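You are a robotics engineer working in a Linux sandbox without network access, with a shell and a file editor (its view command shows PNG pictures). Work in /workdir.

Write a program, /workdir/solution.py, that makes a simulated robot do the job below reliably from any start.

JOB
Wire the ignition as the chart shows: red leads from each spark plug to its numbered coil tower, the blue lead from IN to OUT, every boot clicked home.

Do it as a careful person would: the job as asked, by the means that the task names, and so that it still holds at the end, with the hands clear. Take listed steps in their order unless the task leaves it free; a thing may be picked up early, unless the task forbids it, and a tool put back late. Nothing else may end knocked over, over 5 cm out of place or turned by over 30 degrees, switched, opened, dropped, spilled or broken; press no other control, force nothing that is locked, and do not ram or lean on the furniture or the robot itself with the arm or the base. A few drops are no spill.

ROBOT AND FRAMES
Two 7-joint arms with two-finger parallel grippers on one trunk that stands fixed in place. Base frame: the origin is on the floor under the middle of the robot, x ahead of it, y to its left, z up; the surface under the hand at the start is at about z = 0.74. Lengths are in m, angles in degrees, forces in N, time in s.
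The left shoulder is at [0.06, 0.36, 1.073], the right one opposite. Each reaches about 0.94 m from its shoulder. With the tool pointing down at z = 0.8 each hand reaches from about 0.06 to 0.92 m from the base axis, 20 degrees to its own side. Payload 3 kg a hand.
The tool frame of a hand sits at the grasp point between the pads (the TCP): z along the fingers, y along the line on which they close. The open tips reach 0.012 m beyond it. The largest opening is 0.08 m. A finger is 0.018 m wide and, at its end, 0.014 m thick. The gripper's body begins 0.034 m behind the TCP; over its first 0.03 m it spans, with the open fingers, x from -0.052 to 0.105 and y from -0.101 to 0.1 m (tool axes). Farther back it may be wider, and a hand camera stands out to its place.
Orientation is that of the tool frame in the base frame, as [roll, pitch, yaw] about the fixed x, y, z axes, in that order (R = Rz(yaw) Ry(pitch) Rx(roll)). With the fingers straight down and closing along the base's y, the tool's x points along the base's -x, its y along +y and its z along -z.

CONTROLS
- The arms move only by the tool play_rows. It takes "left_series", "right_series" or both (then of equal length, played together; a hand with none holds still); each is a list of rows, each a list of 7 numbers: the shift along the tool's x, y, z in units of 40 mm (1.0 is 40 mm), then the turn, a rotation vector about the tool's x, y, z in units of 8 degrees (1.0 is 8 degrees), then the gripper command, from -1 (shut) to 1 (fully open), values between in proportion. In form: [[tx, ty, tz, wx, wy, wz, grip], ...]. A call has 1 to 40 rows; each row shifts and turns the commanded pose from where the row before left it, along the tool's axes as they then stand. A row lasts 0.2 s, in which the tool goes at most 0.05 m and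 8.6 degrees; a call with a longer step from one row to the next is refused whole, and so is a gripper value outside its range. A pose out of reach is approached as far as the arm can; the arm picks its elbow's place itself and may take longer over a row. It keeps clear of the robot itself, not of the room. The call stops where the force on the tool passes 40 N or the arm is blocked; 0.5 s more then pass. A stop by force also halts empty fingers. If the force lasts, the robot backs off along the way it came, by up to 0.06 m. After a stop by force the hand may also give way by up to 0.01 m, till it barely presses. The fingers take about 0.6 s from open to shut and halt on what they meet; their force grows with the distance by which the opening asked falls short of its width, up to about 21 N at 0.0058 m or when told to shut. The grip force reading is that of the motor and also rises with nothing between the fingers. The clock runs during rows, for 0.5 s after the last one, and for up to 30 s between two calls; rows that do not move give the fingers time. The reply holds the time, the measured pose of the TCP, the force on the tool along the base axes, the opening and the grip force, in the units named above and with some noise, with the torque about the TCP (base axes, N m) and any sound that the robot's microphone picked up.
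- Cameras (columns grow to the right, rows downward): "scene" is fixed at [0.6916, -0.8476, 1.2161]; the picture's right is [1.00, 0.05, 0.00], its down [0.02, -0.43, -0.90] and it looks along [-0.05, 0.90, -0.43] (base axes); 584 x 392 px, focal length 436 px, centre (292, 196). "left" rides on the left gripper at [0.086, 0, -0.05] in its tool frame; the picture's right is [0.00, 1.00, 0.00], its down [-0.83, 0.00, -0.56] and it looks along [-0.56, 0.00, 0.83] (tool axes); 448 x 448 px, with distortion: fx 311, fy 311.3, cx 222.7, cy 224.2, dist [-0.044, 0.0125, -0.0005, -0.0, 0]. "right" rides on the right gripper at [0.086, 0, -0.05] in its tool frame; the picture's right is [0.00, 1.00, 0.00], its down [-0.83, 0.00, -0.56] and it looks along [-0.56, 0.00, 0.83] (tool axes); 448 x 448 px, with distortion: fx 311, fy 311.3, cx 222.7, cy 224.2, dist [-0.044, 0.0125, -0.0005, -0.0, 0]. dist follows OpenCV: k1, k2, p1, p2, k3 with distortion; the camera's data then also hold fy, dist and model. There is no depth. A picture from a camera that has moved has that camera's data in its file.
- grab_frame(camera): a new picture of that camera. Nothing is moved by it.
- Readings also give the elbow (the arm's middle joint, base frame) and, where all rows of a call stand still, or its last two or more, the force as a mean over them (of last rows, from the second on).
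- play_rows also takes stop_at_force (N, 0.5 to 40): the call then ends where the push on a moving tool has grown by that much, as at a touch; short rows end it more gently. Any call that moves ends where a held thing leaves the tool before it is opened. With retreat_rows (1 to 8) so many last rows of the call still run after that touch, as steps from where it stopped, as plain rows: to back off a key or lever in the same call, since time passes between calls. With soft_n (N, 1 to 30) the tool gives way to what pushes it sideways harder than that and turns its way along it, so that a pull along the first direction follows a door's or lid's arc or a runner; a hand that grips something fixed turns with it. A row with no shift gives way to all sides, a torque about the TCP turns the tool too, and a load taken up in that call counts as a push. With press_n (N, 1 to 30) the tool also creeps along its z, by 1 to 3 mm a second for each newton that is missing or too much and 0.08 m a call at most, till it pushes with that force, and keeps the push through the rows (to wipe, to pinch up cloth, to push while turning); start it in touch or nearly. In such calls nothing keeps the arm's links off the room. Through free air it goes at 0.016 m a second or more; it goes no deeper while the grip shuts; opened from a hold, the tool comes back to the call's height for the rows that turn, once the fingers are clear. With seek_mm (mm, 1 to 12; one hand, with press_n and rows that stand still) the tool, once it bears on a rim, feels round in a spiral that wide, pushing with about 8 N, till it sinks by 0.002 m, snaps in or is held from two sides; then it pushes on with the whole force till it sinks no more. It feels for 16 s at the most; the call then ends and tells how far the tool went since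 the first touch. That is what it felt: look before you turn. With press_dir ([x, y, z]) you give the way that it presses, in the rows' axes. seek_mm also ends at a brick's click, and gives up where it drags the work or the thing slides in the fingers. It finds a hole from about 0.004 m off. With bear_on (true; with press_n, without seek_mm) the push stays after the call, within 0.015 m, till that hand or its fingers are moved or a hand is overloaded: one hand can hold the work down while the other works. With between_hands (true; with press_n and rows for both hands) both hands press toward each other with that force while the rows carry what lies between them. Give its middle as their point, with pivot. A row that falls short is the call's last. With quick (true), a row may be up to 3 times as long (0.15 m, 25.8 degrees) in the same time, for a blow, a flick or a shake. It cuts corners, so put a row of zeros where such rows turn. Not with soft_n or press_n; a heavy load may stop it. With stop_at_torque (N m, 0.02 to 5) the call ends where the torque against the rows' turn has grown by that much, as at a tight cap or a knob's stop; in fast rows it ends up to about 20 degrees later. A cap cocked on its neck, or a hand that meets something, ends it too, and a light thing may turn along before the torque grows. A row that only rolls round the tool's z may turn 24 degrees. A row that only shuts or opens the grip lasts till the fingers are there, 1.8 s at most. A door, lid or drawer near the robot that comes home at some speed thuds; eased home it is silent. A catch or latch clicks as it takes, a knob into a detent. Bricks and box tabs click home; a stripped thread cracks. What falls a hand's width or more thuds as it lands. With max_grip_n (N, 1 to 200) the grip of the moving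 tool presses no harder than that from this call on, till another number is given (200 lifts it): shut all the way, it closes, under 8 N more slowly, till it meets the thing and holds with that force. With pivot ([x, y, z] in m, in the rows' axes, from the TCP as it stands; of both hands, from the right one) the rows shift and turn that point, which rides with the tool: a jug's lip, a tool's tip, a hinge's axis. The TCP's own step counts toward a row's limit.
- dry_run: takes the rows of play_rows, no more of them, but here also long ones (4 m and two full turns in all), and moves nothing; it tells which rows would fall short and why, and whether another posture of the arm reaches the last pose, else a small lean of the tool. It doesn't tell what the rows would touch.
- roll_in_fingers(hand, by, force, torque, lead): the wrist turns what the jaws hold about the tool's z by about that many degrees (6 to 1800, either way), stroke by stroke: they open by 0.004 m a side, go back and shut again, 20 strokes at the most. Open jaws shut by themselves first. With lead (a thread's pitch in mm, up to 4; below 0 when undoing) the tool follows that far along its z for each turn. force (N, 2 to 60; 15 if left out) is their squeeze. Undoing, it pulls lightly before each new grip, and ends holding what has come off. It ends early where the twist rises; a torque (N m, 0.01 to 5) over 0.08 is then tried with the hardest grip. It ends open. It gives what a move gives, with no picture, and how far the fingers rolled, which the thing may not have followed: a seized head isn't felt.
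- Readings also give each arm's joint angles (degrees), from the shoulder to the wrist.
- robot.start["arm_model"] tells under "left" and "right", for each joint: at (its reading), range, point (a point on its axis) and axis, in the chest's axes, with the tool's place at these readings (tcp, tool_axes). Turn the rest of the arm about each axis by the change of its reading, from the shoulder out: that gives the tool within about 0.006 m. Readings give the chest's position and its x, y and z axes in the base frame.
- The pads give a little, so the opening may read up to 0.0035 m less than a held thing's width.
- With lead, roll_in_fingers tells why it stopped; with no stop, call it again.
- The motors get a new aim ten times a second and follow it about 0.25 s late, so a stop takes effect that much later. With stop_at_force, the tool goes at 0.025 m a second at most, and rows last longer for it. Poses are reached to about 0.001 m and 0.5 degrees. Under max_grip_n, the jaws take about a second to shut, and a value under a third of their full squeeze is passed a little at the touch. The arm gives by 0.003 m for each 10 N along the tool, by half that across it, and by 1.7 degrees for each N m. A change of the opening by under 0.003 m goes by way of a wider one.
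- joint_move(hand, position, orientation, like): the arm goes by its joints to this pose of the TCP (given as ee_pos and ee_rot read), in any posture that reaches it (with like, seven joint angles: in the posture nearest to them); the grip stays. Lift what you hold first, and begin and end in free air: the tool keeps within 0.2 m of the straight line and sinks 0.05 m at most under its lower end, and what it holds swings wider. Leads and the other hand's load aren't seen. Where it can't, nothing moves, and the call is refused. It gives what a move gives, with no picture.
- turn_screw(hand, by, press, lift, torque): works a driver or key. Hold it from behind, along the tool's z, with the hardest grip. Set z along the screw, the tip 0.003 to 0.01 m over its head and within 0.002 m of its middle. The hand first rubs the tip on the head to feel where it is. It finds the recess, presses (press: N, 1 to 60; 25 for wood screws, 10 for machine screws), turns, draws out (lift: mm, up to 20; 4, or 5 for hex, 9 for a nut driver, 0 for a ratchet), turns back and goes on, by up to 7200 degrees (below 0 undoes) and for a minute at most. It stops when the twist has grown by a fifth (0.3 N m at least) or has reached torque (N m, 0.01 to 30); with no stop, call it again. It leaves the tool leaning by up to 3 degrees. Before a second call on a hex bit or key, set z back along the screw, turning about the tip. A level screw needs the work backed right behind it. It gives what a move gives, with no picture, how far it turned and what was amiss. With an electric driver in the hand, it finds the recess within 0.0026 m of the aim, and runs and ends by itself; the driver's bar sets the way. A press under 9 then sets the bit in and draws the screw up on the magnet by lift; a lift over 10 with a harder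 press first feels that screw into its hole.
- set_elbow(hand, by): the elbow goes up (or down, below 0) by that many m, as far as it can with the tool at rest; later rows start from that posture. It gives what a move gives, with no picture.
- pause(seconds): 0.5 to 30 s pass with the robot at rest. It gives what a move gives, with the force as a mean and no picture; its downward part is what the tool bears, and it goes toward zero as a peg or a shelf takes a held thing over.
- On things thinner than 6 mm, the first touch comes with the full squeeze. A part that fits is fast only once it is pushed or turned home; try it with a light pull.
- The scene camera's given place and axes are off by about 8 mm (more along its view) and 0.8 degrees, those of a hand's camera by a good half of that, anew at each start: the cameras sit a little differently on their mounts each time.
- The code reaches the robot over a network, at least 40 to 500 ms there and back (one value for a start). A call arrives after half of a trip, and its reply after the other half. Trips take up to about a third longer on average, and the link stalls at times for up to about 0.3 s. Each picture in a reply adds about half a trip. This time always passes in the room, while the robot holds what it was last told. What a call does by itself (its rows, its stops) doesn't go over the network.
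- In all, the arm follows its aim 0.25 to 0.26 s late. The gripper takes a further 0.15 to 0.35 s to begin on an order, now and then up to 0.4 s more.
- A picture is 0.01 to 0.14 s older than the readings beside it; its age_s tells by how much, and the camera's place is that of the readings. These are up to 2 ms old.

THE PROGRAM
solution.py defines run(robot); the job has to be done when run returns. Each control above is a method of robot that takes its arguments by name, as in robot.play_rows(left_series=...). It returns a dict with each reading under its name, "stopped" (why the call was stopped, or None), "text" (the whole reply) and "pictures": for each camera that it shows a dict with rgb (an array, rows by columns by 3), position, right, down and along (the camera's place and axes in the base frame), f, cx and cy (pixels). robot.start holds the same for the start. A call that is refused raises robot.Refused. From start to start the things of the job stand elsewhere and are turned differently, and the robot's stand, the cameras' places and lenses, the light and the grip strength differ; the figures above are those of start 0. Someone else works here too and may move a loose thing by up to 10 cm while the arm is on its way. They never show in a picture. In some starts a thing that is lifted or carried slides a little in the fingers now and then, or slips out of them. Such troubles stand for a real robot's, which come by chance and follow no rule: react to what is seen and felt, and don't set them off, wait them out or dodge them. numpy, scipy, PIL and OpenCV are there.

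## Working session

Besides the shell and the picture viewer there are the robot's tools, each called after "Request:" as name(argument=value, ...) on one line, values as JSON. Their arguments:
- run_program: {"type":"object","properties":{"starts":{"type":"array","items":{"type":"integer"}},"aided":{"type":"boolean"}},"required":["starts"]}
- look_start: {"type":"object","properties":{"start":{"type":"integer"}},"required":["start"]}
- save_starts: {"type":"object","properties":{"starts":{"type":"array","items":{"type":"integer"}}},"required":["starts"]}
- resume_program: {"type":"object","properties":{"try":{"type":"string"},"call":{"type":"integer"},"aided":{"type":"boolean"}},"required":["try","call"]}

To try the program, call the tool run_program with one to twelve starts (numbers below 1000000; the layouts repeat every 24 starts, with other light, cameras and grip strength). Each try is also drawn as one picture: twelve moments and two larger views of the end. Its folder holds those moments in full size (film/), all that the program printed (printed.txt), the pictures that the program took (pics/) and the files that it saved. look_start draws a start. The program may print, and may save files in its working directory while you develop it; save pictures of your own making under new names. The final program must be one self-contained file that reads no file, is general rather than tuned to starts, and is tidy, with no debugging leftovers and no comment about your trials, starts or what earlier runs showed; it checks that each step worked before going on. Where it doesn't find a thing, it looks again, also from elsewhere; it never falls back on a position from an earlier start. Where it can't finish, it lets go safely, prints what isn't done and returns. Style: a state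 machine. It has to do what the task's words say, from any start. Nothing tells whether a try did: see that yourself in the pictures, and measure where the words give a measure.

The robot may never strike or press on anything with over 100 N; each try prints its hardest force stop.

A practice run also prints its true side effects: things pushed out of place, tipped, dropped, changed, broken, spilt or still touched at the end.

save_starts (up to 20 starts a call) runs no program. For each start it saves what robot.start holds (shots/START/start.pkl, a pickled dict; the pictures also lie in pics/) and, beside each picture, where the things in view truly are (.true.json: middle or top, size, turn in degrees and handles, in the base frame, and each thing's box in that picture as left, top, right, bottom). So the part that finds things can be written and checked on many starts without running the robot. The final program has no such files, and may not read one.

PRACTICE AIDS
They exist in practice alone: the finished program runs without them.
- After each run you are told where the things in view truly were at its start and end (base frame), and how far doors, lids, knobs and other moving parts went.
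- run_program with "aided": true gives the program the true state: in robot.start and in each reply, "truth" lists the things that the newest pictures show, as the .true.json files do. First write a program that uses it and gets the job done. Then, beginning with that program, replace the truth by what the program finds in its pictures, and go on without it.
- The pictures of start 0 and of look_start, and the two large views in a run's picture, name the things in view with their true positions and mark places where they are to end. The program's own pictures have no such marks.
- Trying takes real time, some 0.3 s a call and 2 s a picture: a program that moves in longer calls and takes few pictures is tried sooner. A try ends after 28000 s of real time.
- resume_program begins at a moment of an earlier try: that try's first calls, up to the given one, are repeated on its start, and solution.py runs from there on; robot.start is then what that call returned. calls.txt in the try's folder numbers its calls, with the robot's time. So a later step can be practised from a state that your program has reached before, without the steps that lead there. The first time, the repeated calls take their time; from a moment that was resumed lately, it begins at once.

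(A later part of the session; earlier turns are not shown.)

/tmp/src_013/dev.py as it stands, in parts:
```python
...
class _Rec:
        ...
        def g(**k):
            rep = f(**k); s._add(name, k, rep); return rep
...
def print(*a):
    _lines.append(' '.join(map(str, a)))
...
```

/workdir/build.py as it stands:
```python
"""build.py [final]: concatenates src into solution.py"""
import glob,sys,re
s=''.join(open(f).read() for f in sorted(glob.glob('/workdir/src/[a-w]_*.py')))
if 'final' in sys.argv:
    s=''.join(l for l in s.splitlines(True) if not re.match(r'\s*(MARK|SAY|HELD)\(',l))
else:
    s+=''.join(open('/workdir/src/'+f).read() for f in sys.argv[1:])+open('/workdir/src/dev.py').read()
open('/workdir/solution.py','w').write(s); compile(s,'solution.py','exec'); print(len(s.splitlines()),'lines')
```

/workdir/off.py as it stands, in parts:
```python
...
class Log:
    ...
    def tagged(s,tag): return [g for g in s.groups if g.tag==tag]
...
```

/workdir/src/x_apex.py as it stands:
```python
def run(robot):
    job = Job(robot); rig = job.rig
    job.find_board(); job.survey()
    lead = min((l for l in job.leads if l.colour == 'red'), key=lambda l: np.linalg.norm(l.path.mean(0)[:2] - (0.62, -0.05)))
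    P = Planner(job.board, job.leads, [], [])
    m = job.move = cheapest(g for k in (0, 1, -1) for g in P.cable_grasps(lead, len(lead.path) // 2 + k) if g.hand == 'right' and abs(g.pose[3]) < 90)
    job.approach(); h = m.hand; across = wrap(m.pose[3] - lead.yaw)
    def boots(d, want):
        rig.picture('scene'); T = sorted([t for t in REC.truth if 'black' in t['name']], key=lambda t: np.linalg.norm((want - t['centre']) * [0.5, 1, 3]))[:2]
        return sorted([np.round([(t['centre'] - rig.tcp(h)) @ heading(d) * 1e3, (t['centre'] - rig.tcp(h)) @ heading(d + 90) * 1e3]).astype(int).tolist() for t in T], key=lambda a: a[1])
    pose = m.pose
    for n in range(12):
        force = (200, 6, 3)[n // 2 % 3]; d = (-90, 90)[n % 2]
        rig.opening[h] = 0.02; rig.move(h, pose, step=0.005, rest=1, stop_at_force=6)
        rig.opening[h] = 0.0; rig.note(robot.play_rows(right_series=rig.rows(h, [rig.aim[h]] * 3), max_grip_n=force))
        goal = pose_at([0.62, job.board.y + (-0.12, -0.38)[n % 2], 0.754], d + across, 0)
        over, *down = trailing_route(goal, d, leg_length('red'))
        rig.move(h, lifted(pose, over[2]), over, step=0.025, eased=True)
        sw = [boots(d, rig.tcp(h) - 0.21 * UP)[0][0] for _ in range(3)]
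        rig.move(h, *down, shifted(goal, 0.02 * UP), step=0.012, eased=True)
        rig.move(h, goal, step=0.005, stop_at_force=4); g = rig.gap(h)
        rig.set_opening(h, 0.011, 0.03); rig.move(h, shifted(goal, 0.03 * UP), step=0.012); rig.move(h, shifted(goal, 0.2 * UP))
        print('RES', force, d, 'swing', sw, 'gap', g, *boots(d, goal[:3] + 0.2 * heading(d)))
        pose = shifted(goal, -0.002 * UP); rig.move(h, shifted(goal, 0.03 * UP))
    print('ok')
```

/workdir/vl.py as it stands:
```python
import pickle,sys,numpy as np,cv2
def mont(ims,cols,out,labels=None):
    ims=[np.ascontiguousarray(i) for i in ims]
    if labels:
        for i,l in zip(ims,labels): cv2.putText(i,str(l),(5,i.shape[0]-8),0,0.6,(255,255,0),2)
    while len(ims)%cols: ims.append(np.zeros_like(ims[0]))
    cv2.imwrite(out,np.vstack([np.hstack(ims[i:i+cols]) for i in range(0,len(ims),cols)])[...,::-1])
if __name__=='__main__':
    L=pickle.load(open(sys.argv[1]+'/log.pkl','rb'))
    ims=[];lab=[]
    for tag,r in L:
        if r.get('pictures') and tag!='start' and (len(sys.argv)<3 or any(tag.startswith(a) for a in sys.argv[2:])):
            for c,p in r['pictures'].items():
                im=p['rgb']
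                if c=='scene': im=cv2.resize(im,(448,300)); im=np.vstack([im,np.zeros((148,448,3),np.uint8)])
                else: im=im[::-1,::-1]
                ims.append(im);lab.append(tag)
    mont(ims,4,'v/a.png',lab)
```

Request:
run_program(starts=[19,4,6,5], aided=true)

```text
start 19: the program ran to its end; ended at 343 s after 198 calls; force stops 0; side effects: none; picture: runs/016_start19/film.png
truly, at the start (base frame, m): red lead middle [0.592, 0.306, 0.744]; black lead boot middle [0.599, 0.43, 0.749], turned -20.0 degrees; black lead boot middle [0.667, 0.405, 0.749], turned -20.0 degrees; red lead middle [0.612, -0.051, 0.744]; black lead boot middle [0.632, 0.072, 0.749], turned -26.0 degrees; black lead boot middle [0.696, 0.04, 0.749], turned -26.0 degrees; red lead middle [0.53, -0.237, 0.743]; black lead boot middle [0.572, -0.354, 0.749], turned -144.0 degrees; black lead boot middle [0.63, -0.312, 0.749], turned -144.0 degrees; red lead middle [0.725, 0.316, 0.744]; black lead boot middle [0.702, 0.194, 0.749], turned -174.0 degrees; black lead boot middle [0.774, 0.202, 0.749], turned -174.0 degrees; blue lead middle [0.755, -0.306, 0.744]; blue lead boot middle [0.693, -0.227, 0.749], turned 17.0 degrees; blue lead boot middle [0.762, -0.206, 0.749], turned 17.0 degrees
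truly, at the end (base frame, m): red lead middle [0.592, 0.306, 0.744]; black lead boot middle [0.599, 0.43, 0.749], turned -20.0 degrees; black lead boot middle [0.667, 0.405, 0.749], turned -20.0 degrees; red lead middle [0.536, -0.08, 0.74]; black lead boot middle [0.626, -0.177, 0.749], turned -150.0 degrees; black lead boot middle [0.55, -0.194, 0.756], turned -147.0 degrees; red lead middle [0.53, -0.237, 0.743]; black lead boot middle [0.572, -0.354, 0.749], turned -144.0 degrees; black lead boot middle [0.63, -0.311, 0.749], turned -143.0 degrees; red lead middle [0.725, 0.316, 0.744]; black lead boot middle [0.702, 0.194, 0.749], turned -174.0 degrees; black lead boot middle [0.774, 0.202, 0.749], turned -174.0 degrees; blue lead middle [0.755, -0.306, 0.744]; blue lead boot middle [0.693, -0.227, 0.749], turned 17.0 degrees; blue lead boot middle [0.762, -0.206, 0.749], turned 17.0 degrees; wiring chart middle [1.073, -0.078, 0.873], turned -82.0 degrees
ok real 268 cpu 14

start 4: the program ran to its end; ended at 394 s after 198 calls; force stops 1, the hardest at 40 N; side effects: none; picture: runs/016_start4/film.png
truly, at the start (base frame, m): red lead middle [0.645, 0.239, 0.744]; black lead boot middle [0.6, 0.327, 0.749], turned 35.0 degrees; black lead boot middle [0.659, 0.368, 0.749], turned 35.0 degrees; red lead middle [0.598, -0.035, 0.744]; black lead boot middle [0.612, 0.089, 0.749], turned -23.0 degrees; black lead boot middle [0.678, 0.061, 0.749], turned -23.0 degrees; red lead middle [0.655, -0.304, 0.745]; black lead boot middle [0.603, -0.404, 0.749], turned 155.0 degrees; black lead boot middle [0.668, -0.435, 0.749], turned 155.0 degrees; red lead middle [0.693, 0.306, 0.748]; black lead boot middle [0.611, 0.21, 0.749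], turned 159.0 degrees; black lead boot middle [0.679, 0.184, 0.749], turned 159.0 degrees; blue lead middle [0.711, -0.347, 0.744]; blue lead boot middle [0.7, -0.247, 0.749], turned -14.0 degrees; blue lead boot middle [0.77, -0.265, 0.749], turned -14.0 degrees
truly, at the end (base frame, m): red lead middle [0.645, 0.239, 0.744]; black lead boot middle [0.6, 0.327, 0.749], turned 35.0 degrees; black lead boot middle [0.659, 0.368, 0.749], turned 35.0 degrees; red lead middle [0.505, -0.044, 0.668]; black lead boot middle [0.638, -0.089, 0.749], turned 74.0 degrees; black lead boot middle [0.529, -0.052, 0.49], turned 157.0 degrees; red lead middle [0.655, -0.304, 0.745]; black lead boot middle [0.603, -0.404, 0.749], turned 155.0 degrees; red lead middle [0.693, 0.306, 0.748]; black lead boot middle [0.611, 0.21, 0.749], turned 159.0 degrees; black lead boot middle [0.679, 0.184, 0.749], turned 159.0 degrees; blue lead boot middle [0.7, -0.247, 0.749], turned -14.0 degrees; blue lead boot middle [0.77, -0.265, 0.749], turned -14.0 degrees; wiring chart middle [1.071, -0.072, 0.873], turned -96.0 degrees
ok real 286 cpu 14

start 6: the program ran to its end; ended at 376 s after 198 calls; force stops 0; side effects: none; picture: runs/016_start6/film.png
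truly, at the start (base frame, m): red lead middle [0.641, 0.204, 0.744]; black lead boot middle [0.591, 0.313, 0.749], turned 13.0 degrees; black lead boot middle [0.661, 0.33, 0.749], turned 13.0 degrees; red lead middle [0.663, -0.088, 0.744]; black lead boot middle [0.572, -0.001, 0.749], turned 29.0 degrees; black lead boot middle [0.635, 0.034, 0.749], turned 29.0 degrees; red lead middle [0.671, -0.368, 0.744]; black lead boot middle [0.649, -0.491, 0.749], turned -173.0 degrees; black lead boot middle [0.721, -0.483, 0.749], turned -174.0 degrees; red lead middle [0.733, 0.273, 0.744]; black lead boot middle [0.689, 0.157, 0.749], turned 176.0 degrees; black lead boot middle [0.761, 0.152, 0.749], turned 176.0 degrees; blue lead middle [0.728, -0.411, 0.744]; blue lead boot middle [0.691, -0.337, 0.749], turned 9.0 degrees; blue lead boot middle [0.762, -0.325, 0.749], turned 9.0 degrees
truly, at the end (base frame, m): red lead middle [0.641, 0.204, 0.744]; black lead boot middle [0.591, 0.313, 0.749], turned 13.0 degrees; black lead boot middle [0.661, 0.33, 0.749], turned 13.0 degrees; red lead middle [0.62, -0.067, 0.744]; black lead boot middle [0.732, -0.14, 0.749], turned -142.0 degrees; black lead boot middle [0.628, -0.198, 0.749], turned -156.0 degrees; red lead middle [0.671, -0.368, 0.744]; black lead boot middle [0.721, -0.483, 0.749], turned -174.0 degrees; red lead middle [0.733, 0.273, 0.744]; black lead boot middle [0.689, 0.157, 0.749], turned 176.0 degrees; black lead boot middle [0.761, 0.152, 0.749], turned 176.0 degrees; blue lead middle [0.728, -0.411, 0.744]; blue lead boot middle [0.691, -0.337, 0.749], turned 9.0 degrees; blue lead boot middle [0.762, -0.325, 0.749], turned 9.0 degrees
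ok real 277 cpu 15

start 5: the program ran to its end; ended at 413 s after 198 calls; force stops 0; side effects: ig lead2 a on the floor; ig lead2 b on the floor; picture: runs/016_start5/film.png
truly, at the start (base frame, m): red lead middle [0.545, 0.167, 0.744]; black lead boot middle [0.569, 0.289, 0.749], turned -28.0 degrees; black lead boot middle [0.633, 0.256, 0.749], turned -28.0 degrees; red lead middle [0.564, -0.052, 0.744]; black lead boot middle [0.572, 0.072, 0.749], turned -20.0 degrees; black lead boot middle [0.64, 0.047, 0.749], turned -20.0 degrees; red lead middle [0.663, -0.271, 0.746]; black lead boot middle [0.58, -0.365, 0.749], turned 154.0 degrees; black lead boot middle [0.644, -0.393, 0.749], turned 154.0 degrees; red lead middle [0.713, 0.395, 0.744]; black lead boot middle [0.682, 0.274, 0.749], turned -178.0 degrees; black lead boot middle [0.754, 0.277, 0.749], turned -178.0 degrees; blue lead middle [0.657, -0.202, 0.745]; blue lead boot middle [0.68, -0.106, 0.749], turned -35.0 degrees; blue lead boot middle [0.741, -0.144, 0.75], turned -37.0 degrees
truly, at the end (base frame, m): red lead middle [0.545, 0.167, 0.744]; black lead boot middle [0.569, 0.289, 0.749], turned -28.0 degrees; black lead boot middle [0.633, 0.256, 0.749], turned -28.0 degrees; red lead middle [0.663, -0.271, 0.746]; black lead boot middle [0.579, -0.365, 0.749], turned 154.0 degrees; black lead boot middle [0.644, -0.393, 0.749], turned 154.0 degrees; red lead middle [0.713, 0.395, 0.744]; black lead boot middle [0.682, 0.274, 0.749], turned -178.0 degrees; black lead boot middle [0.754, 0.277, 0.749], turned -178.0 degrees; blue lead middle [0.657, -0.202, 0.745]; blue lead boot middle [0.68, -0.105, 0.749], turned -34.0 degrees; blue lead boot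 middle [0.741, -0.144, 0.75], turned -37.0 degrees
ok real 279 cpu 14
```

```bash
cd /workdir && for r in runs/016_*; do echo $r; grep RES $r/say.txt | cut -c5-; done
```

```text
runs/016_start19
200 -90 swing [49, 21, 12] gap 0.0059 [42, -61] [0, 14]
200 90 swing [-7, -7, -7] gap 0.0 [327, -153] [319, -81]
6 -90 swing [35, 35, 35] gap 0.0 [42, -67] [1, 9]
6 90 swing [-7, -7, -7] gap 0.0001 [328, -154] [320, -82]
3 -90 swing [36, 36, 36] gap 0.0 [43, -67] [4, 10]
3 90 swing [-11, -11, -11] gap 0.0001 [327, -155] [319, -83]
200 -90 swing [35, 35, 35] gap 0.0001 [40, -66] [3, 12]
200 90 swing [-12, -12, -12] gap 0.0 [326, -154] [318, -82]
6 -90 swing [36, 36, 36] gap 0.0 [43, -67] [11, 12]
6 90 swing [-18, -18, -18] gap 0.0001 [327, -155] [319, -83]
3 -90 swing [34, 34, 34] gap 0.0 [41, -68] [17, 11]
3 90 swing [-23, -23, -23] gap 0.0001 [326, -154] [318, -82]
runs/016_start4
200 -90 swing [48, 40, -366] gap 0.0053 [-37, 21] [-334, 68]
200 90 swing [33, 31, 33] gap 0.0 [306, -59] [332, 9]
6 -90 swing [249, 249, 249] gap 0.0 [-41, 14] [-336, 61]
6 90 swing [34, 34, 34] gap 0.0 [307, -59] [333, 9]
3 -90 swing [245, 245, 245] gap 0.0 [-45, 15] [-337, 62]
3 90 swing [39, 39, 39] gap 0.0 [307, -58] [333, 10]
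200 -90 swing [246, 246, 246] gap 0.0 [-47, 16] [-335, 62]
200 90 swing [42, 42, 42] gap 0.0 [307, -60] [333, 8]
6 -90 swing [247, 247, 247] gap 0.0 [-54, 17] [-336, 61]
6 90 swing [49, 49, 49] gap 0.0013 [309, -57] [335, 11]
3 -90 swing [247, 247, 247] gap 0.0001 [-61, 22] [-334, 63]
3 90 swing [53, 53, 53] gap 0.0004 [310, -60] [336, 8]
runs/016_start5
200 -90 swing [30, 60, 35] gap 0.0055 [212, -29] [-409, 25]
200 90 swing [-248, -248, -248] gap 0.0002 [399, -62] [381, -13]
6 -90 swing [206, 206, 206] gap 0.0003 [212, -39] [-409, 15]
6 90 swing [-248, -248, -248] gap 0.0001 [398, -62] [380, -13]
3 -90 swing [208, 208, 208] gap 0.0 [214, -39] [-407, 15]
3 90 swing [-249, -249, -249] gap 0.0 [398, -62] [380, -13]
200 -90 swing [208, 208, 208] gap 0.0 [214, -38] [-407, 16]
200 90 swing [-249, -249, -249] gap 0.0 [399, -62] [381, -13]
6 -90 swing [207, 207, 207] gap 0.0 [214, -39] [-407, 15]
6 90 swing [-250, -250, -250] gap 0.0 [400, -62] [382, -13]
3 -90 swing [207, 207, 207] gap 0.0 [213, -39] [-408, 15]
3 90 swing [-248, -248, -248] gap 0.0 [399, -62] [381, -13]
runs/016_start6
200 -90 swing [9, 10, 32] gap 0.0052 [2, -10] [-59, 97]
200 90 swing [55, 55, 55] gap 0.0 [328, -141] [332, -69]
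6 -90 swing [-4, -4, -4] gap 0.0 [-3, 9] [-64, 116]
6 90 swing [60, 60, 60] gap 0.0 [326, -142] [331, -70]
3 -90 swing [1, 1, 1] gap 0.0 [1, 8] [-61, 114]
3 90 swing [56, 56, 56] gap 0.0 [326, -139] [331, -67]
200 -90 swing [-5, -5, -5] gap 0.0 [-4, 11] [-63, 116]
200 90 swing [59, 59, 59] gap 0.0002 [328, -142] [333, -70]
6 -90 swing [-7, -7, -7] gap 0.0 [-6, 11] [-63, 115]
6 90 swing [59, 59, 59] gap 0.0 [326, -141] [331, -69]
3 -90 swing [-8, -8, -8] gap 0.0001 [-6, 11] [-63, 115]
3 90 swing [59, 59, 59] gap 0.0008 [329, -142] [334, -70]
```

```bash
cd /workdir && python - <<'E'
from off import *
L=Log('016_start6'); g=L.tagged('hover')[0]
for n,k,d in L.L[g.i+1:g.i+8]: print(n,d.get('right_ee_rot'),(d.get('stopped') or '')[:100],[e[:100] for e in d['extra'] if e][:1])
E
sed -i 's/0.754\], d + across, 0)/0.754], (d + across + 90) % 360 - 90, 0)/' src/x_apex.py; python build.py x_apex.py
```

```text
grab_frame None  []
play_rows [180.0, 0.1, -168.7]  []
play_rows [179.9, 0.1, -168.7]  []
play_rows [165.0, 0.0, 35.5]  ['right hand out of reach, approached as far as the arm can: row 36 (row 36: joint 2, 7 at its end (1 ']
grab_frame None  []
grab_frame None  []
grab_frame None  []
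1609 lines
```

Request:
run_program(starts=[19,4,6], aided=true)

```text
start 19: the program ran to its end; ended at 467 s after 210 calls; force stops 0; side effects: none; picture: runs/017_start19/film.png
truly, at the start (base frame, m): red lead middle [0.592, 0.306, 0.744]; black lead boot middle [0.599, 0.43, 0.749], turned -20.0 degrees; black lead boot middle [0.667, 0.405, 0.749], turned -20.0 degrees; red lead middle [0.612, -0.051, 0.744]; black lead boot middle [0.632, 0.072, 0.749], turned -26.0 degrees; black lead boot middle [0.696, 0.04, 0.749], turned -26.0 degrees; red lead middle [0.53, -0.237, 0.743]; black lead boot middle [0.572, -0.354, 0.749], turned -144.0 degrees; black lead boot middle [0.63, -0.312, 0.749], turned -144.0 degrees; red lead middle [0.725, 0.316, 0.744]; black lead boot middle [0.702, 0.194, 0.749], turned -174.0 degrees; black lead boot middle [0.774, 0.202, 0.749], turned -174.0 degrees; blue lead middle [0.755, -0.306, 0.744]; blue lead boot middle [0.693, -0.227, 0.749], turned 17.0 degrees; blue lead boot middle [0.762, -0.206, 0.749], turned 17.0 degrees
truly, at the end (base frame, m): red lead middle [0.592, 0.306, 0.744]; black lead boot middle [0.599, 0.43, 0.749], turned -20.0 degrees; black lead boot middle [0.667, 0.405, 0.749], turned -20.0 degrees; red lead middle [0.528, -0.113, 0.676]; black lead boot middle [0.541, -0.099, 0.498], turned -4.0 degrees; black lead boot middle [0.676, -0.124, 0.749], turned -94.0 degrees; red lead middle [0.53, -0.237, 0.743]; black lead boot middle [0.572, -0.354, 0.749], turned -144.0 degrees; black lead boot middle [0.63, -0.312, 0.749], turned -144.0 degrees; red lead middle [0.725, 0.316, 0.744]; black lead boot middle [0.702, 0.194, 0.749], turned -174.0 degrees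; black lead boot middle [0.774, 0.202, 0.749], turned -174.0 degrees; blue lead middle [0.755, -0.306, 0.744]; blue lead boot middle [0.693, -0.227, 0.749], turned 17.0 degrees; blue lead boot middle [0.762, -0.206, 0.749], turned 17.0 degrees; wiring chart middle [1.073, -0.078, 0.873], turned -82.0 degrees
ok real 468 cpu 14

start 4: the program ran to its end; ended at 518 s after 212 calls; force stops 1, the hardest at 40 N; side effects: none; picture: runs/017_start4/film.png
truly, at the start (base frame, m): red lead middle [0.645, 0.239, 0.744]; black lead boot middle [0.6, 0.327, 0.749], turned 35.0 degrees; black lead boot middle [0.659, 0.368, 0.749], turned 35.0 degrees; red lead middle [0.598, -0.035, 0.744]; black lead boot middle [0.612, 0.089, 0.749], turned -23.0 degrees; black lead boot middle [0.678, 0.061, 0.749], turned -23.0 degrees; red lead middle [0.655, -0.304, 0.745]; black lead boot middle [0.603, -0.404, 0.749], turned 155.0 degrees; black lead boot middle [0.668, -0.435, 0.749], turned 155.0 degrees; red lead middle [0.693, 0.306, 0.748]; black lead boot middle [0.611, 0.21, 0.749], turned 159.0 degrees; black lead boot middle [0.679, 0.184, 0.749], turned 159.0 degrees; blue lead middle [0.711, -0.347, 0.744]; blue lead boot middle [0.7, -0.247, 0.749], turned -14.0 degrees; blue lead boot middle [0.77, -0.265, 0.749], turned -14.0 degrees
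truly, at the end (base frame, m): red lead middle [0.644, 0.249, 0.744]; black lead boot middle [0.599, 0.339, 0.749], turned 34.0 degrees; black lead boot middle [0.66, 0.375, 0.749], turned 35.0 degrees; red lead middle [0.611, -0.049, 0.744]; black lead boot middle [0.534, 0.052, 0.749], turned 11.0 degrees; black lead boot middle [0.648, 0.082, 0.749], turned 4.0 degrees; red lead middle [0.655, -0.304, 0.745]; red lead middle [0.695, 0.311, 0.748]; black lead boot middle [0.612, 0.217, 0.749], turned 159.0 degrees; black lead boot middle [0.677, 0.19, 0.749], turned 157.0 degrees; blue lead boot middle [0.7, -0.247, 0.749], turned -14.0 degrees; blue lead boot middle [0.77, -0.265, 0.749], turned -14.0 degrees; wiring chart middle [1.071, -0.072, 0.873], turned -96.0 degrees
ok real 514 cpu 14

start 6: the program ran to its end; ended at 506 s after 215 calls; force stops 1, the hardest at 40 N; side effects: none; picture: runs/017_start6/film.png
truly, at the start (base frame, m): red lead middle [0.641, 0.204, 0.744]; black lead boot middle [0.591, 0.313, 0.749], turned 13.0 degrees; black lead boot middle [0.661, 0.33, 0.749], turned 13.0 degrees; red lead middle [0.663, -0.088, 0.744]; black lead boot middle [0.572, -0.001, 0.749], turned 29.0 degrees; black lead boot middle [0.635, 0.034, 0.749], turned 29.0 degrees; red lead middle [0.671, -0.368, 0.744]; black lead boot middle [0.649, -0.491, 0.749], turned -173.0 degrees; black lead boot middle [0.721, -0.483, 0.749], turned -174.0 degrees; red lead middle [0.733, 0.273, 0.744]; black lead boot middle [0.689, 0.157, 0.749], turned 176.0 degrees; black lead boot middle [0.761, 0.152, 0.749], turned 176.0 degrees; blue lead middle [0.728, -0.411, 0.744]; blue lead boot middle [0.691, -0.337, 0.749], turned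 9.0 degrees; blue lead boot middle [0.762, -0.325, 0.749], turned 9.0 degrees
truly, at the end (base frame, m): red lead middle [0.641, 0.204, 0.744]; black lead boot middle [0.591, 0.313, 0.749], turned 13.0 degrees; black lead boot middle [0.661, 0.33, 0.749], turned 13.0 degrees; red lead middle [0.619, -0.097, 0.744]; black lead boot middle [0.575, 0.028, 0.749], turned 1.0 degrees; black lead boot middle [0.673, 0.016, 0.749], turned -1.0 degrees; red lead middle [0.671, -0.368, 0.744]; black lead boot middle [0.721, -0.483, 0.749], turned -174.0 degrees; red lead middle [0.733, 0.273, 0.744]; black lead boot middle [0.689, 0.157, 0.749], turned 176.0 degrees; black lead boot middle [0.761, 0.152, 0.749], turned 176.0 degrees; blue lead middle [0.728, -0.411, 0.744]; blue lead boot middle [0.691, -0.337, 0.749], turned 9.0 degrees; blue lead boot middle [0.762, -0.325, 0.749], turned 9.0 degrees
ok real 492 cpu 13
```

```bash
cd /workdir && for r in runs/017_*; do echo $r; grep RES $r/say.txt | cut -c5-; done
```

```text
runs/017_start19
200 -90 swing [31, 9, -4] gap 0.0054 [193, -61] [200, 30]
200 90 swing [-17, -9, -13] gap 0.0057 [192, -75] [201, 19]
6 -90 swing [31, 14, 5] gap 0.0063 [197, -49] [197, 23]
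6 90 swing [-19, -19, -20] gap 0.0066 [199, -48] [198, 28]
3 -90 swing [4, 7, 38] gap 0.0068 [203, -37] [199, 32]
3 90 swing [-19, -28, -30] gap 0.007 [196, 4] [197, 27]
200 -90 swing [29, 36, 22] gap 0.0055 [199, -61] [191, 60]
200 90 swing [-30, -34, -45] gap 0.0058 [203, -56] [189, 64]
6 -90 swing [0, 2, 24] gap 0.0066 [208, -37] [188, 55]
6 90 swing [-58, -66, -61] gap 0.0064 [209, -33] [179, 71]
3 -90 swing [30, 6, -8] gap 0.0064 [214, -24] [175, 85]
3 90 swing [-72, -66, -58] gap 0.0061 [325, -155] [317, -83]
runs/017_start4
200 -90 swing [3, -12, 26] gap 0.0052 [192, -65] [195, 57]
200 90 swing [-12, 19, -10] gap 0.0053 [195, -57] [196, 55]
6 -90 swing [243, 243, 243] gap 0.006 [195, -54] [193, 52]
6 90 swing [-40, -41, -47] gap 0.0062 [198, -45] [198, 46]
3 -90 swing [243, 243, 243] gap 0.0065 [201, -41] [198, 50]
3 90 swing [-38, -38, -47] gap 0.0067 [198, -43] [193, 43]
200 -90 swing [244, 244, 244] gap 0.0056 [200, -58] [190, 69]
200 90 swing [-65, -78, -70] gap 0.0055 [199, -55] [183, 81]
6 -90 swing [242, 242, 242] gap 0.0069 [201, -42] [186, 60]
6 90 swing [-56, -60, -62] gap 0.0062 [205, -43] [186, 64]
3 -90 swing [242, 242, 242] gap 0.0064 [204, -31] [181, 73]
3 90 swing [-4, 14, 18] gap 0.0066 [205, -31] [175, 83]
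runs/017_start6
200 -90 swing [-37, 20, -14] gap 0.0054 [194, -54] [190, 76]
200 90 swing [34, -42, 21] gap 0.0054 [192, -62] [194, 66]
6 -90 swing [-17, 26, -19] gap 0.0063 [194, -46] [196, 49]
6 90 swing [-25, 34, -26] gap 0.0064 [194, -44] [199, 48]
3 -90 swing [-28, 29, -16] gap 0.0062 [193, -48] [200, 41]
3 90 swing [-21, 27, -11] gap 0.006 [193, -44] [199, 50]
200 -90 swing [-15, -4, 11] gap 0.0054 [192, -59] [199, 51]
200 90 swing [-35, 13, -8] gap 0.0052 [190, -62] [199, 54]
6 -90 swing [-28, 30, -19] gap 0.0063 [193, -51] [202, 44]
6 90 swing [-26, 30, -16] gap 0.0063 [192, -52] [202, 46]
3 -90 swing [-25, 30, -23] gap 0.0065 [191, -54] [202, 42]
3 90 swing [-23, 23, -4] gap 0.0062 [191, -55] [203, 43]
```

```bash
cd /workdir && ls && wc -l src/*.py && cat build.py && cat src/a_head.py src/b_rig.py
```

```text
brief.sh
build.py
ed.py
geo.py
lib0.py
mont.py
off.py
pics
runs
sfm.py
shots
solution.py
src
st.py
st2.py
start0
t1.py
t8.py
t_cal.py
t_carry.py
t_first.py
t_held.py
t_leads.py
t_plan.py
t_re.py
t_ready.py
t_seen.py
v
vl.py
vm.py
vs.py
   19 src/a_head.py
  250 src/b_rig.py
  144 src/c_board.py
  377 src/d_leads.py
   61 src/dev.py
  407 src/e_plan.py
  325 src/g_job.py
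   26 src/x_apex.py
   20 src/x_collect.py
   11 src/x_hook.py
   25 src/x_settle.py
 1665 total
"""build.py [final]: concatenates src into solution.py"""
import glob,sys,re
s=''.join(open(f).read() for f in sorted(glob.glob('/workdir/src/[a-w]_*.py')))
if 'final' in sys.argv:
    s=''.join(l for l in s.splitlines(True) if not re.match(r'\s*(MARK|SAY|HELD)\(',l))
else:
    s+=''.join(open('/workdir/src/'+f).read() for f in sys.argv[1:])+open('/workdir/src/dev.py').read()
open('/workdir/solution.py','w').write(s); compile(s,'solution.py','exec'); print(len(s.splitlines()),'lines')
"""Wire an ignition board: red leads from spark plugs to like-numbered towers, blue from IN to OUT."""

from dataclasses import dataclass, replace
from enum import Enum, auto
from itertools import combinations, permutations, product

import cv2
import numpy as np
from scipy import ndimage
from scipy.optimize import least_squares
from scipy.spatial import cKDTree
from scipy.spatial.transform import Rotation

HANDS = ("left", "right")
OTHER = {"left": "right", "right": "left"}
SIDE = {"left": 1.0, "right": -1.0}
UP = np.array([0.0, 0.0, 1.0])
SHOULDER = np.array([0.06, 0.36, 1.073])
TABLE_Z = 0.74


# ----------------------------------------------------------------------------- poses and cameras
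# A pose is [x, y, z, yaw, tilt, roll]: yaw is the heading in which the hand's camera looks,
# tilt leans the wrist back from that heading, roll leans it to the right.

def ramp(values, low, high):
    return np.clip((values - low) / (high - low), 0.0, 1.0).astype(np.float32)


def unit(v):
    return v / (np.linalg.norm(v, axis=-1, keepdims=True) + 1e-12)


def wrap(degrees):
    return (degrees + 180.0) % 360.0 - 180.0


def heading(yaw, pitch=0.0):
    yaw, pitch = np.broadcast_arrays(np.radians(yaw), np.radians(pitch))
    return np.stack([np.cos(yaw) * np.cos(pitch), np.sin(yaw) * np.cos(pitch), np.sin(pitch)], -1)


def yaw_of(v):
    return np.degrees(np.arctan2(v[..., 1], v[..., 0]))


def pose_at(point, yaw=0.0, tilt=0.0, roll=0.0):
    return np.stack(np.broadcast_arrays(*np.asarray(point, float).T, yaw, tilt, roll), -1)


def shifted(pose, by):
    return pose + pose_at(by)


def lifted(pose, height):
    return shifted(pose, UP * max(height - pose[2], 0.0))


def axes_of(pose):
    turn = Rotation.from_euler("ZXY", pose[..., [3, 5, 4]] * [1, 1, -1], degrees=True)
    return turn.as_matrix() * [-1.0, 1.0, -1.0]


NOMINAL_EYE = np.array([0.086, 0.0, -0.0505])


def pose_looking_at(target, distance, yaw, tilt):
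    """The pose whose camera has the target in the middle of its picture."""
    axes = axes_of(pose_at(target, yaw, tilt))
    eye = target - distance * heading(yaw, tilt - 56.0)
    return pose_at(eye - axes @ NOMINAL_EYE, yaw, tilt)


class Camera:
    """A hand camera: its lens, and its mount on the tool with the correction found for it."""

    def __init__(self, picture, tool_axes):
        self.lens = np.array([[picture["f"], 0, picture["cx"]],
                              [0, picture.get("fy", picture["f"]), picture["cy"]], [0, 0, 1.0]])
        self.size = picture["rgb"].shape[1::-1]
        self.maps = cv2.initUndistortRectifyMap(self.lens, np.array(picture.get("dist", np.zeros(5))),
                                                None, self.lens, self.size, cv2.CV_32FC1)
        given = np.array([picture["right"], picture["down"], picture["along"]]).T
        self.nominal_axes = Rotation.from_matrix(tool_axes.T @ given).as_matrix()
        self.correct(np.zeros(6))

    def correct(self, correction):
        self.correction = np.array(correction)
        self.eye = NOMINAL_EYE + correction[:3]
        self.axes = self.nominal_axes @ Rotation.from_rotvec(correction[3:]).as_matrix()

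    def pixels(self, tool_points):
        local = (tool_points - self.eye) @ self.axes @ self.lens.T
        return local[..., :2] / local[..., 2:]

    def free_of_fingers(self, gap):
        """Mask of the pixels that the fingers don't hide."""
        mask = np.ones(self.size[::-1], np.uint8)
        for side in (-1, 1):
            for sections in (((0.013, 0.016), (-0.010, 0.019)), ((-0.007, 0.019), (-0.036, 0.034))):
                corners = np.array([[x, side * (gap / 2 + y), z] for z, thick in sections
                                    for x in (-0.012, 0.012) for y in (-0.001, thick)])
                cv2.fillConvexPoly(mask, cv2.convexHull(self.pixels(corners).astype(np.int32)), 0)
        return cv2.erode(mask, np.ones((5, 5), np.uint8))


class View:
    """One undistorted picture with the tool's place when it was taken."""

    def __init__(self, camera, rgb, tcp, tool_axes, gap):
        self.camera, self.tcp, self.tool_axes, self.gap = camera, tcp, tool_axes, gap
        self.rgb = cv2.remap(np.asarray(rgb, np.float32), *camera.maps, cv2.INTER_LINEAR)

    @property
    def eye(self):
        return self.tcp + self.tool_axes @ self.camera.eye

    @property
    def matrix(self):
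        return self.camera.lens @ (self.tool_axes @ self.camera.axes).T

    def pixels(self, points):
        local = (points - self.eye) @ self.matrix.T
        return local[..., :2] / np.maximum(local[..., 2:], 1e-4)

    def rays(self, pixels):
        ones = np.ones(pixels.shape[:-1] + (1,))
        return np.concatenate([pixels, ones], -1) @ np.linalg.inv(self.matrix).T

    def on_plane(self, image, origin, per_column, per_row, size):
        """The image as it falls on a plane, sampled on a grid of (columns, rows)."""
        homography = self.matrix @ np.array([per_column, per_row, origin - self.eye]).T
        return cv2.warpPerspective(image, homography, size, flags=cv2.INTER_LINEAR | cv2.WARP_INVERSE_MAP)


# ----------------------------------------------------------------------------- the arms

class Rig:
    """Moves the hands through poses and keeps the newest readings."""

    def __init__(self, robot):
        self.robot = robot
        self.reading = robot.start
        self.sounds = []
        self.aim = {hand: np.zeros(6) for hand in HANDS}
        self.aim = {hand: self.pose(hand) for hand in HANDS}
        self.opening = dict.fromkeys(HANDS, 0.08)
        self.cameras = {hand: Camera(self.picture(hand), self.tool_axes(hand)) for hand in HANDS}

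    def tcp(self, hand):
        return np.array(self.reading[hand + "_ee_pos"], float)

    def tool_axes(self, hand):
        return Rotation.from_euler("xyz", self.reading[hand + "_ee_rot"], degrees=True).as_matrix()

    def pose(self, hand):
        turn = Rotation.from_matrix(self.tool_axes(hand) * [-1.0, 1.0, -1.0])
        yaw, roll, pitch = turn.as_euler("ZXY", degrees=True)
        near = self.aim[hand][3]
        return pose_at(self.tcp(hand), near + wrap(yaw - near), -pitch, roll)

    def gap(self, hand):
        return float(self.reading[hand + "_finger_gap"])

    def force(self, hand):
        return np.array(self.reading[hand + "_ft_force"], float)

    def note(self, reply):
        if "left_ee_pos" in reply:
            self.reading = reply
        if reply.get("heard"):
            self.sounds += str(reply["heard"]).replace(",", " ").split()
        return reply

    def picture(self, hand):
        return self.note(self.robot.grab_frame(camera=hand))["pictures"][hand]

    def look(self, hand):
        return View(self.cameras[hand], self.picture(hand)["rgb"], self.tcp(hand), self.tool_axes(hand),
                    self.gap(hand))

    def wait(self, seconds=0.5):
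        return self.note(self.robot.pause(seconds=seconds))

    def rows(self, hand, poses):
        grip = self.opening[hand] / 0.04 - 1
        rows = []
        for a, b in zip([self.aim[hand], *poses], poses):
            axes = axes_of(a)
            turn = Rotation.from_matrix(axes.T @ axes_of(b)).as_rotvec(degrees=True)
            rows.append([*(axes.T @ (b[:3] - a[:3]) / 0.04).tolist(), *(turn / 8).tolist(), grip])
        return rows

    def timetable(self, routes, step):
        """Each hand's route of poses, cut into the same number of short steps."""
        knots, marks = {}, {}
        for hand, route in routes.items():
            knots[hand] = np.array([self.aim[hand], *route])
            legs = np.diff(knots[hand], axis=0)
            turn = np.linalg.norm(legs[:, 3:], axis=1) + 0.4 * np.abs(legs[:, 3:5]).min(axis=1)
            spans = np.maximum(np.linalg.norm(legs[:, :3], axis=1) / step, turn / 8.0)
            marks[hand] = np.concatenate([[0.0], np.cumsum(spans + 1e-6)])
        count = int(np.ceil(max(m[-1] for m in marks.values())))
        speeds = np.array([0.4, *[1.0] * (count - 1), 0.6, 0.25] if count > 2 else [1.0] * count)
        progress = np.cumsum(speeds) / speeds.sum()
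        return {hand: list(np.array([np.interp(progress * marks[hand][-1], marks[hand], column)
                                     for column in knots[hand].T]).T) for hand in routes}

    def move_both(self, routes, step=0.045, rest=0, eased=False, **options):
        """Follow the routes and rest for so many rows; False if the robot stopped on the way.

        Eased, each change of speed is spread over the time in which a hanging lead swings to and fro.
        """
        plan = {hand: poses + poses[-1:] * rest for hand, poses in self.timetable(routes, step).items()}
        for hand, rows in product(plan, (4, 5) if eased else ()):
            padded = [self.aim[hand]] * (rows - 1) + plan[hand] + plan[hand][-1:] * (rows - 1)
            plan[hand] = [np.mean(padded[k:k + rows], axis=0) for k in range(len(padded) - rows + 1)]
        for first in range(0, len(next(iter(plan.values()))), 40):
            part = {hand: poses[first:first + 40] for hand, poses in plan.items()}
            series = {hand + "_series": self.rows(hand, poses) for hand, poses in part.items()}
            stopped = self.note(self.robot.play_rows(**series, **options))["stopped"]
            arrived = not stopped
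            for hand, poses in part.items():
                nearest = min(reversed(poses), key=lambda pose: self.miss(hand, pose))
                self.aim[hand] = nearest if stopped else poses[-1]
                if stopped or self.miss(hand, poses[-1]) > 0.025:
                    self.aim[hand] = self.pose(hand)
                    arrived = False
            if not arrived:
                return False
        return True

    def move(self, hand, *route, **options):
        return self.move_both({hand: route}, **options)

    def miss(self, hand, pose):
        turn = Rotation.from_matrix(axes_of(pose).T @ self.tool_axes(hand)).magnitude()
        return np.linalg.norm(self.tcp(hand) - pose[:3]) + 0.15 * turn

    def swing(self, hand, pose):
        """Go to a pose in free air by the joints, which also brings the arm back to its natural posture."""
        bearing = float(yaw_of(pose[:3] - SHOULDER * [1, SIDE[hand], 1]))
        posture = [-SIDE[hand] * bearing, 20.0, 0.0, 110.0, 0.0, 45.0, SIDE[hand] * float(pose[3] - bearing)]
        angles = Rotation.from_matrix(axes_of(pose)).as_euler("xyz", degrees=True)
        try:
            self.note(self.robot.joint_move(hand=hand, position=pose[:3].tolist(), orientation=angles.tolist(),
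                                            like=posture))
        except self.robot.Refused as refusal:
            SAY('  REFUSED', hand, np.round(pose, 2), str(refusal)[:150])
            return self.move(hand, pose)
        self.aim[hand] = pose
        arrived = self.miss(hand, pose) < 0.01
        if not arrived:
            self.aim[hand] = self.pose(hand)
        return arrived

    def settle_at(self, hand, pose):
        """Take out what is left between a pose and the reading."""
        for _ in range(3):
            if np.linalg.norm(self.tcp(hand) - pose[:3]) > 0.0007:
                self.aim[hand] = self.pose(hand)
                self.move(hand, pose, step=0.005, rest=1)

    def set_opening(self, hand, *widths):
        rows = []
        for width in widths:
            self.opening[hand] = width
            rows += self.rows(hand, [self.aim[hand]])
        self.note(self.robot.play_rows(**{hand + "_series": rows}))
```

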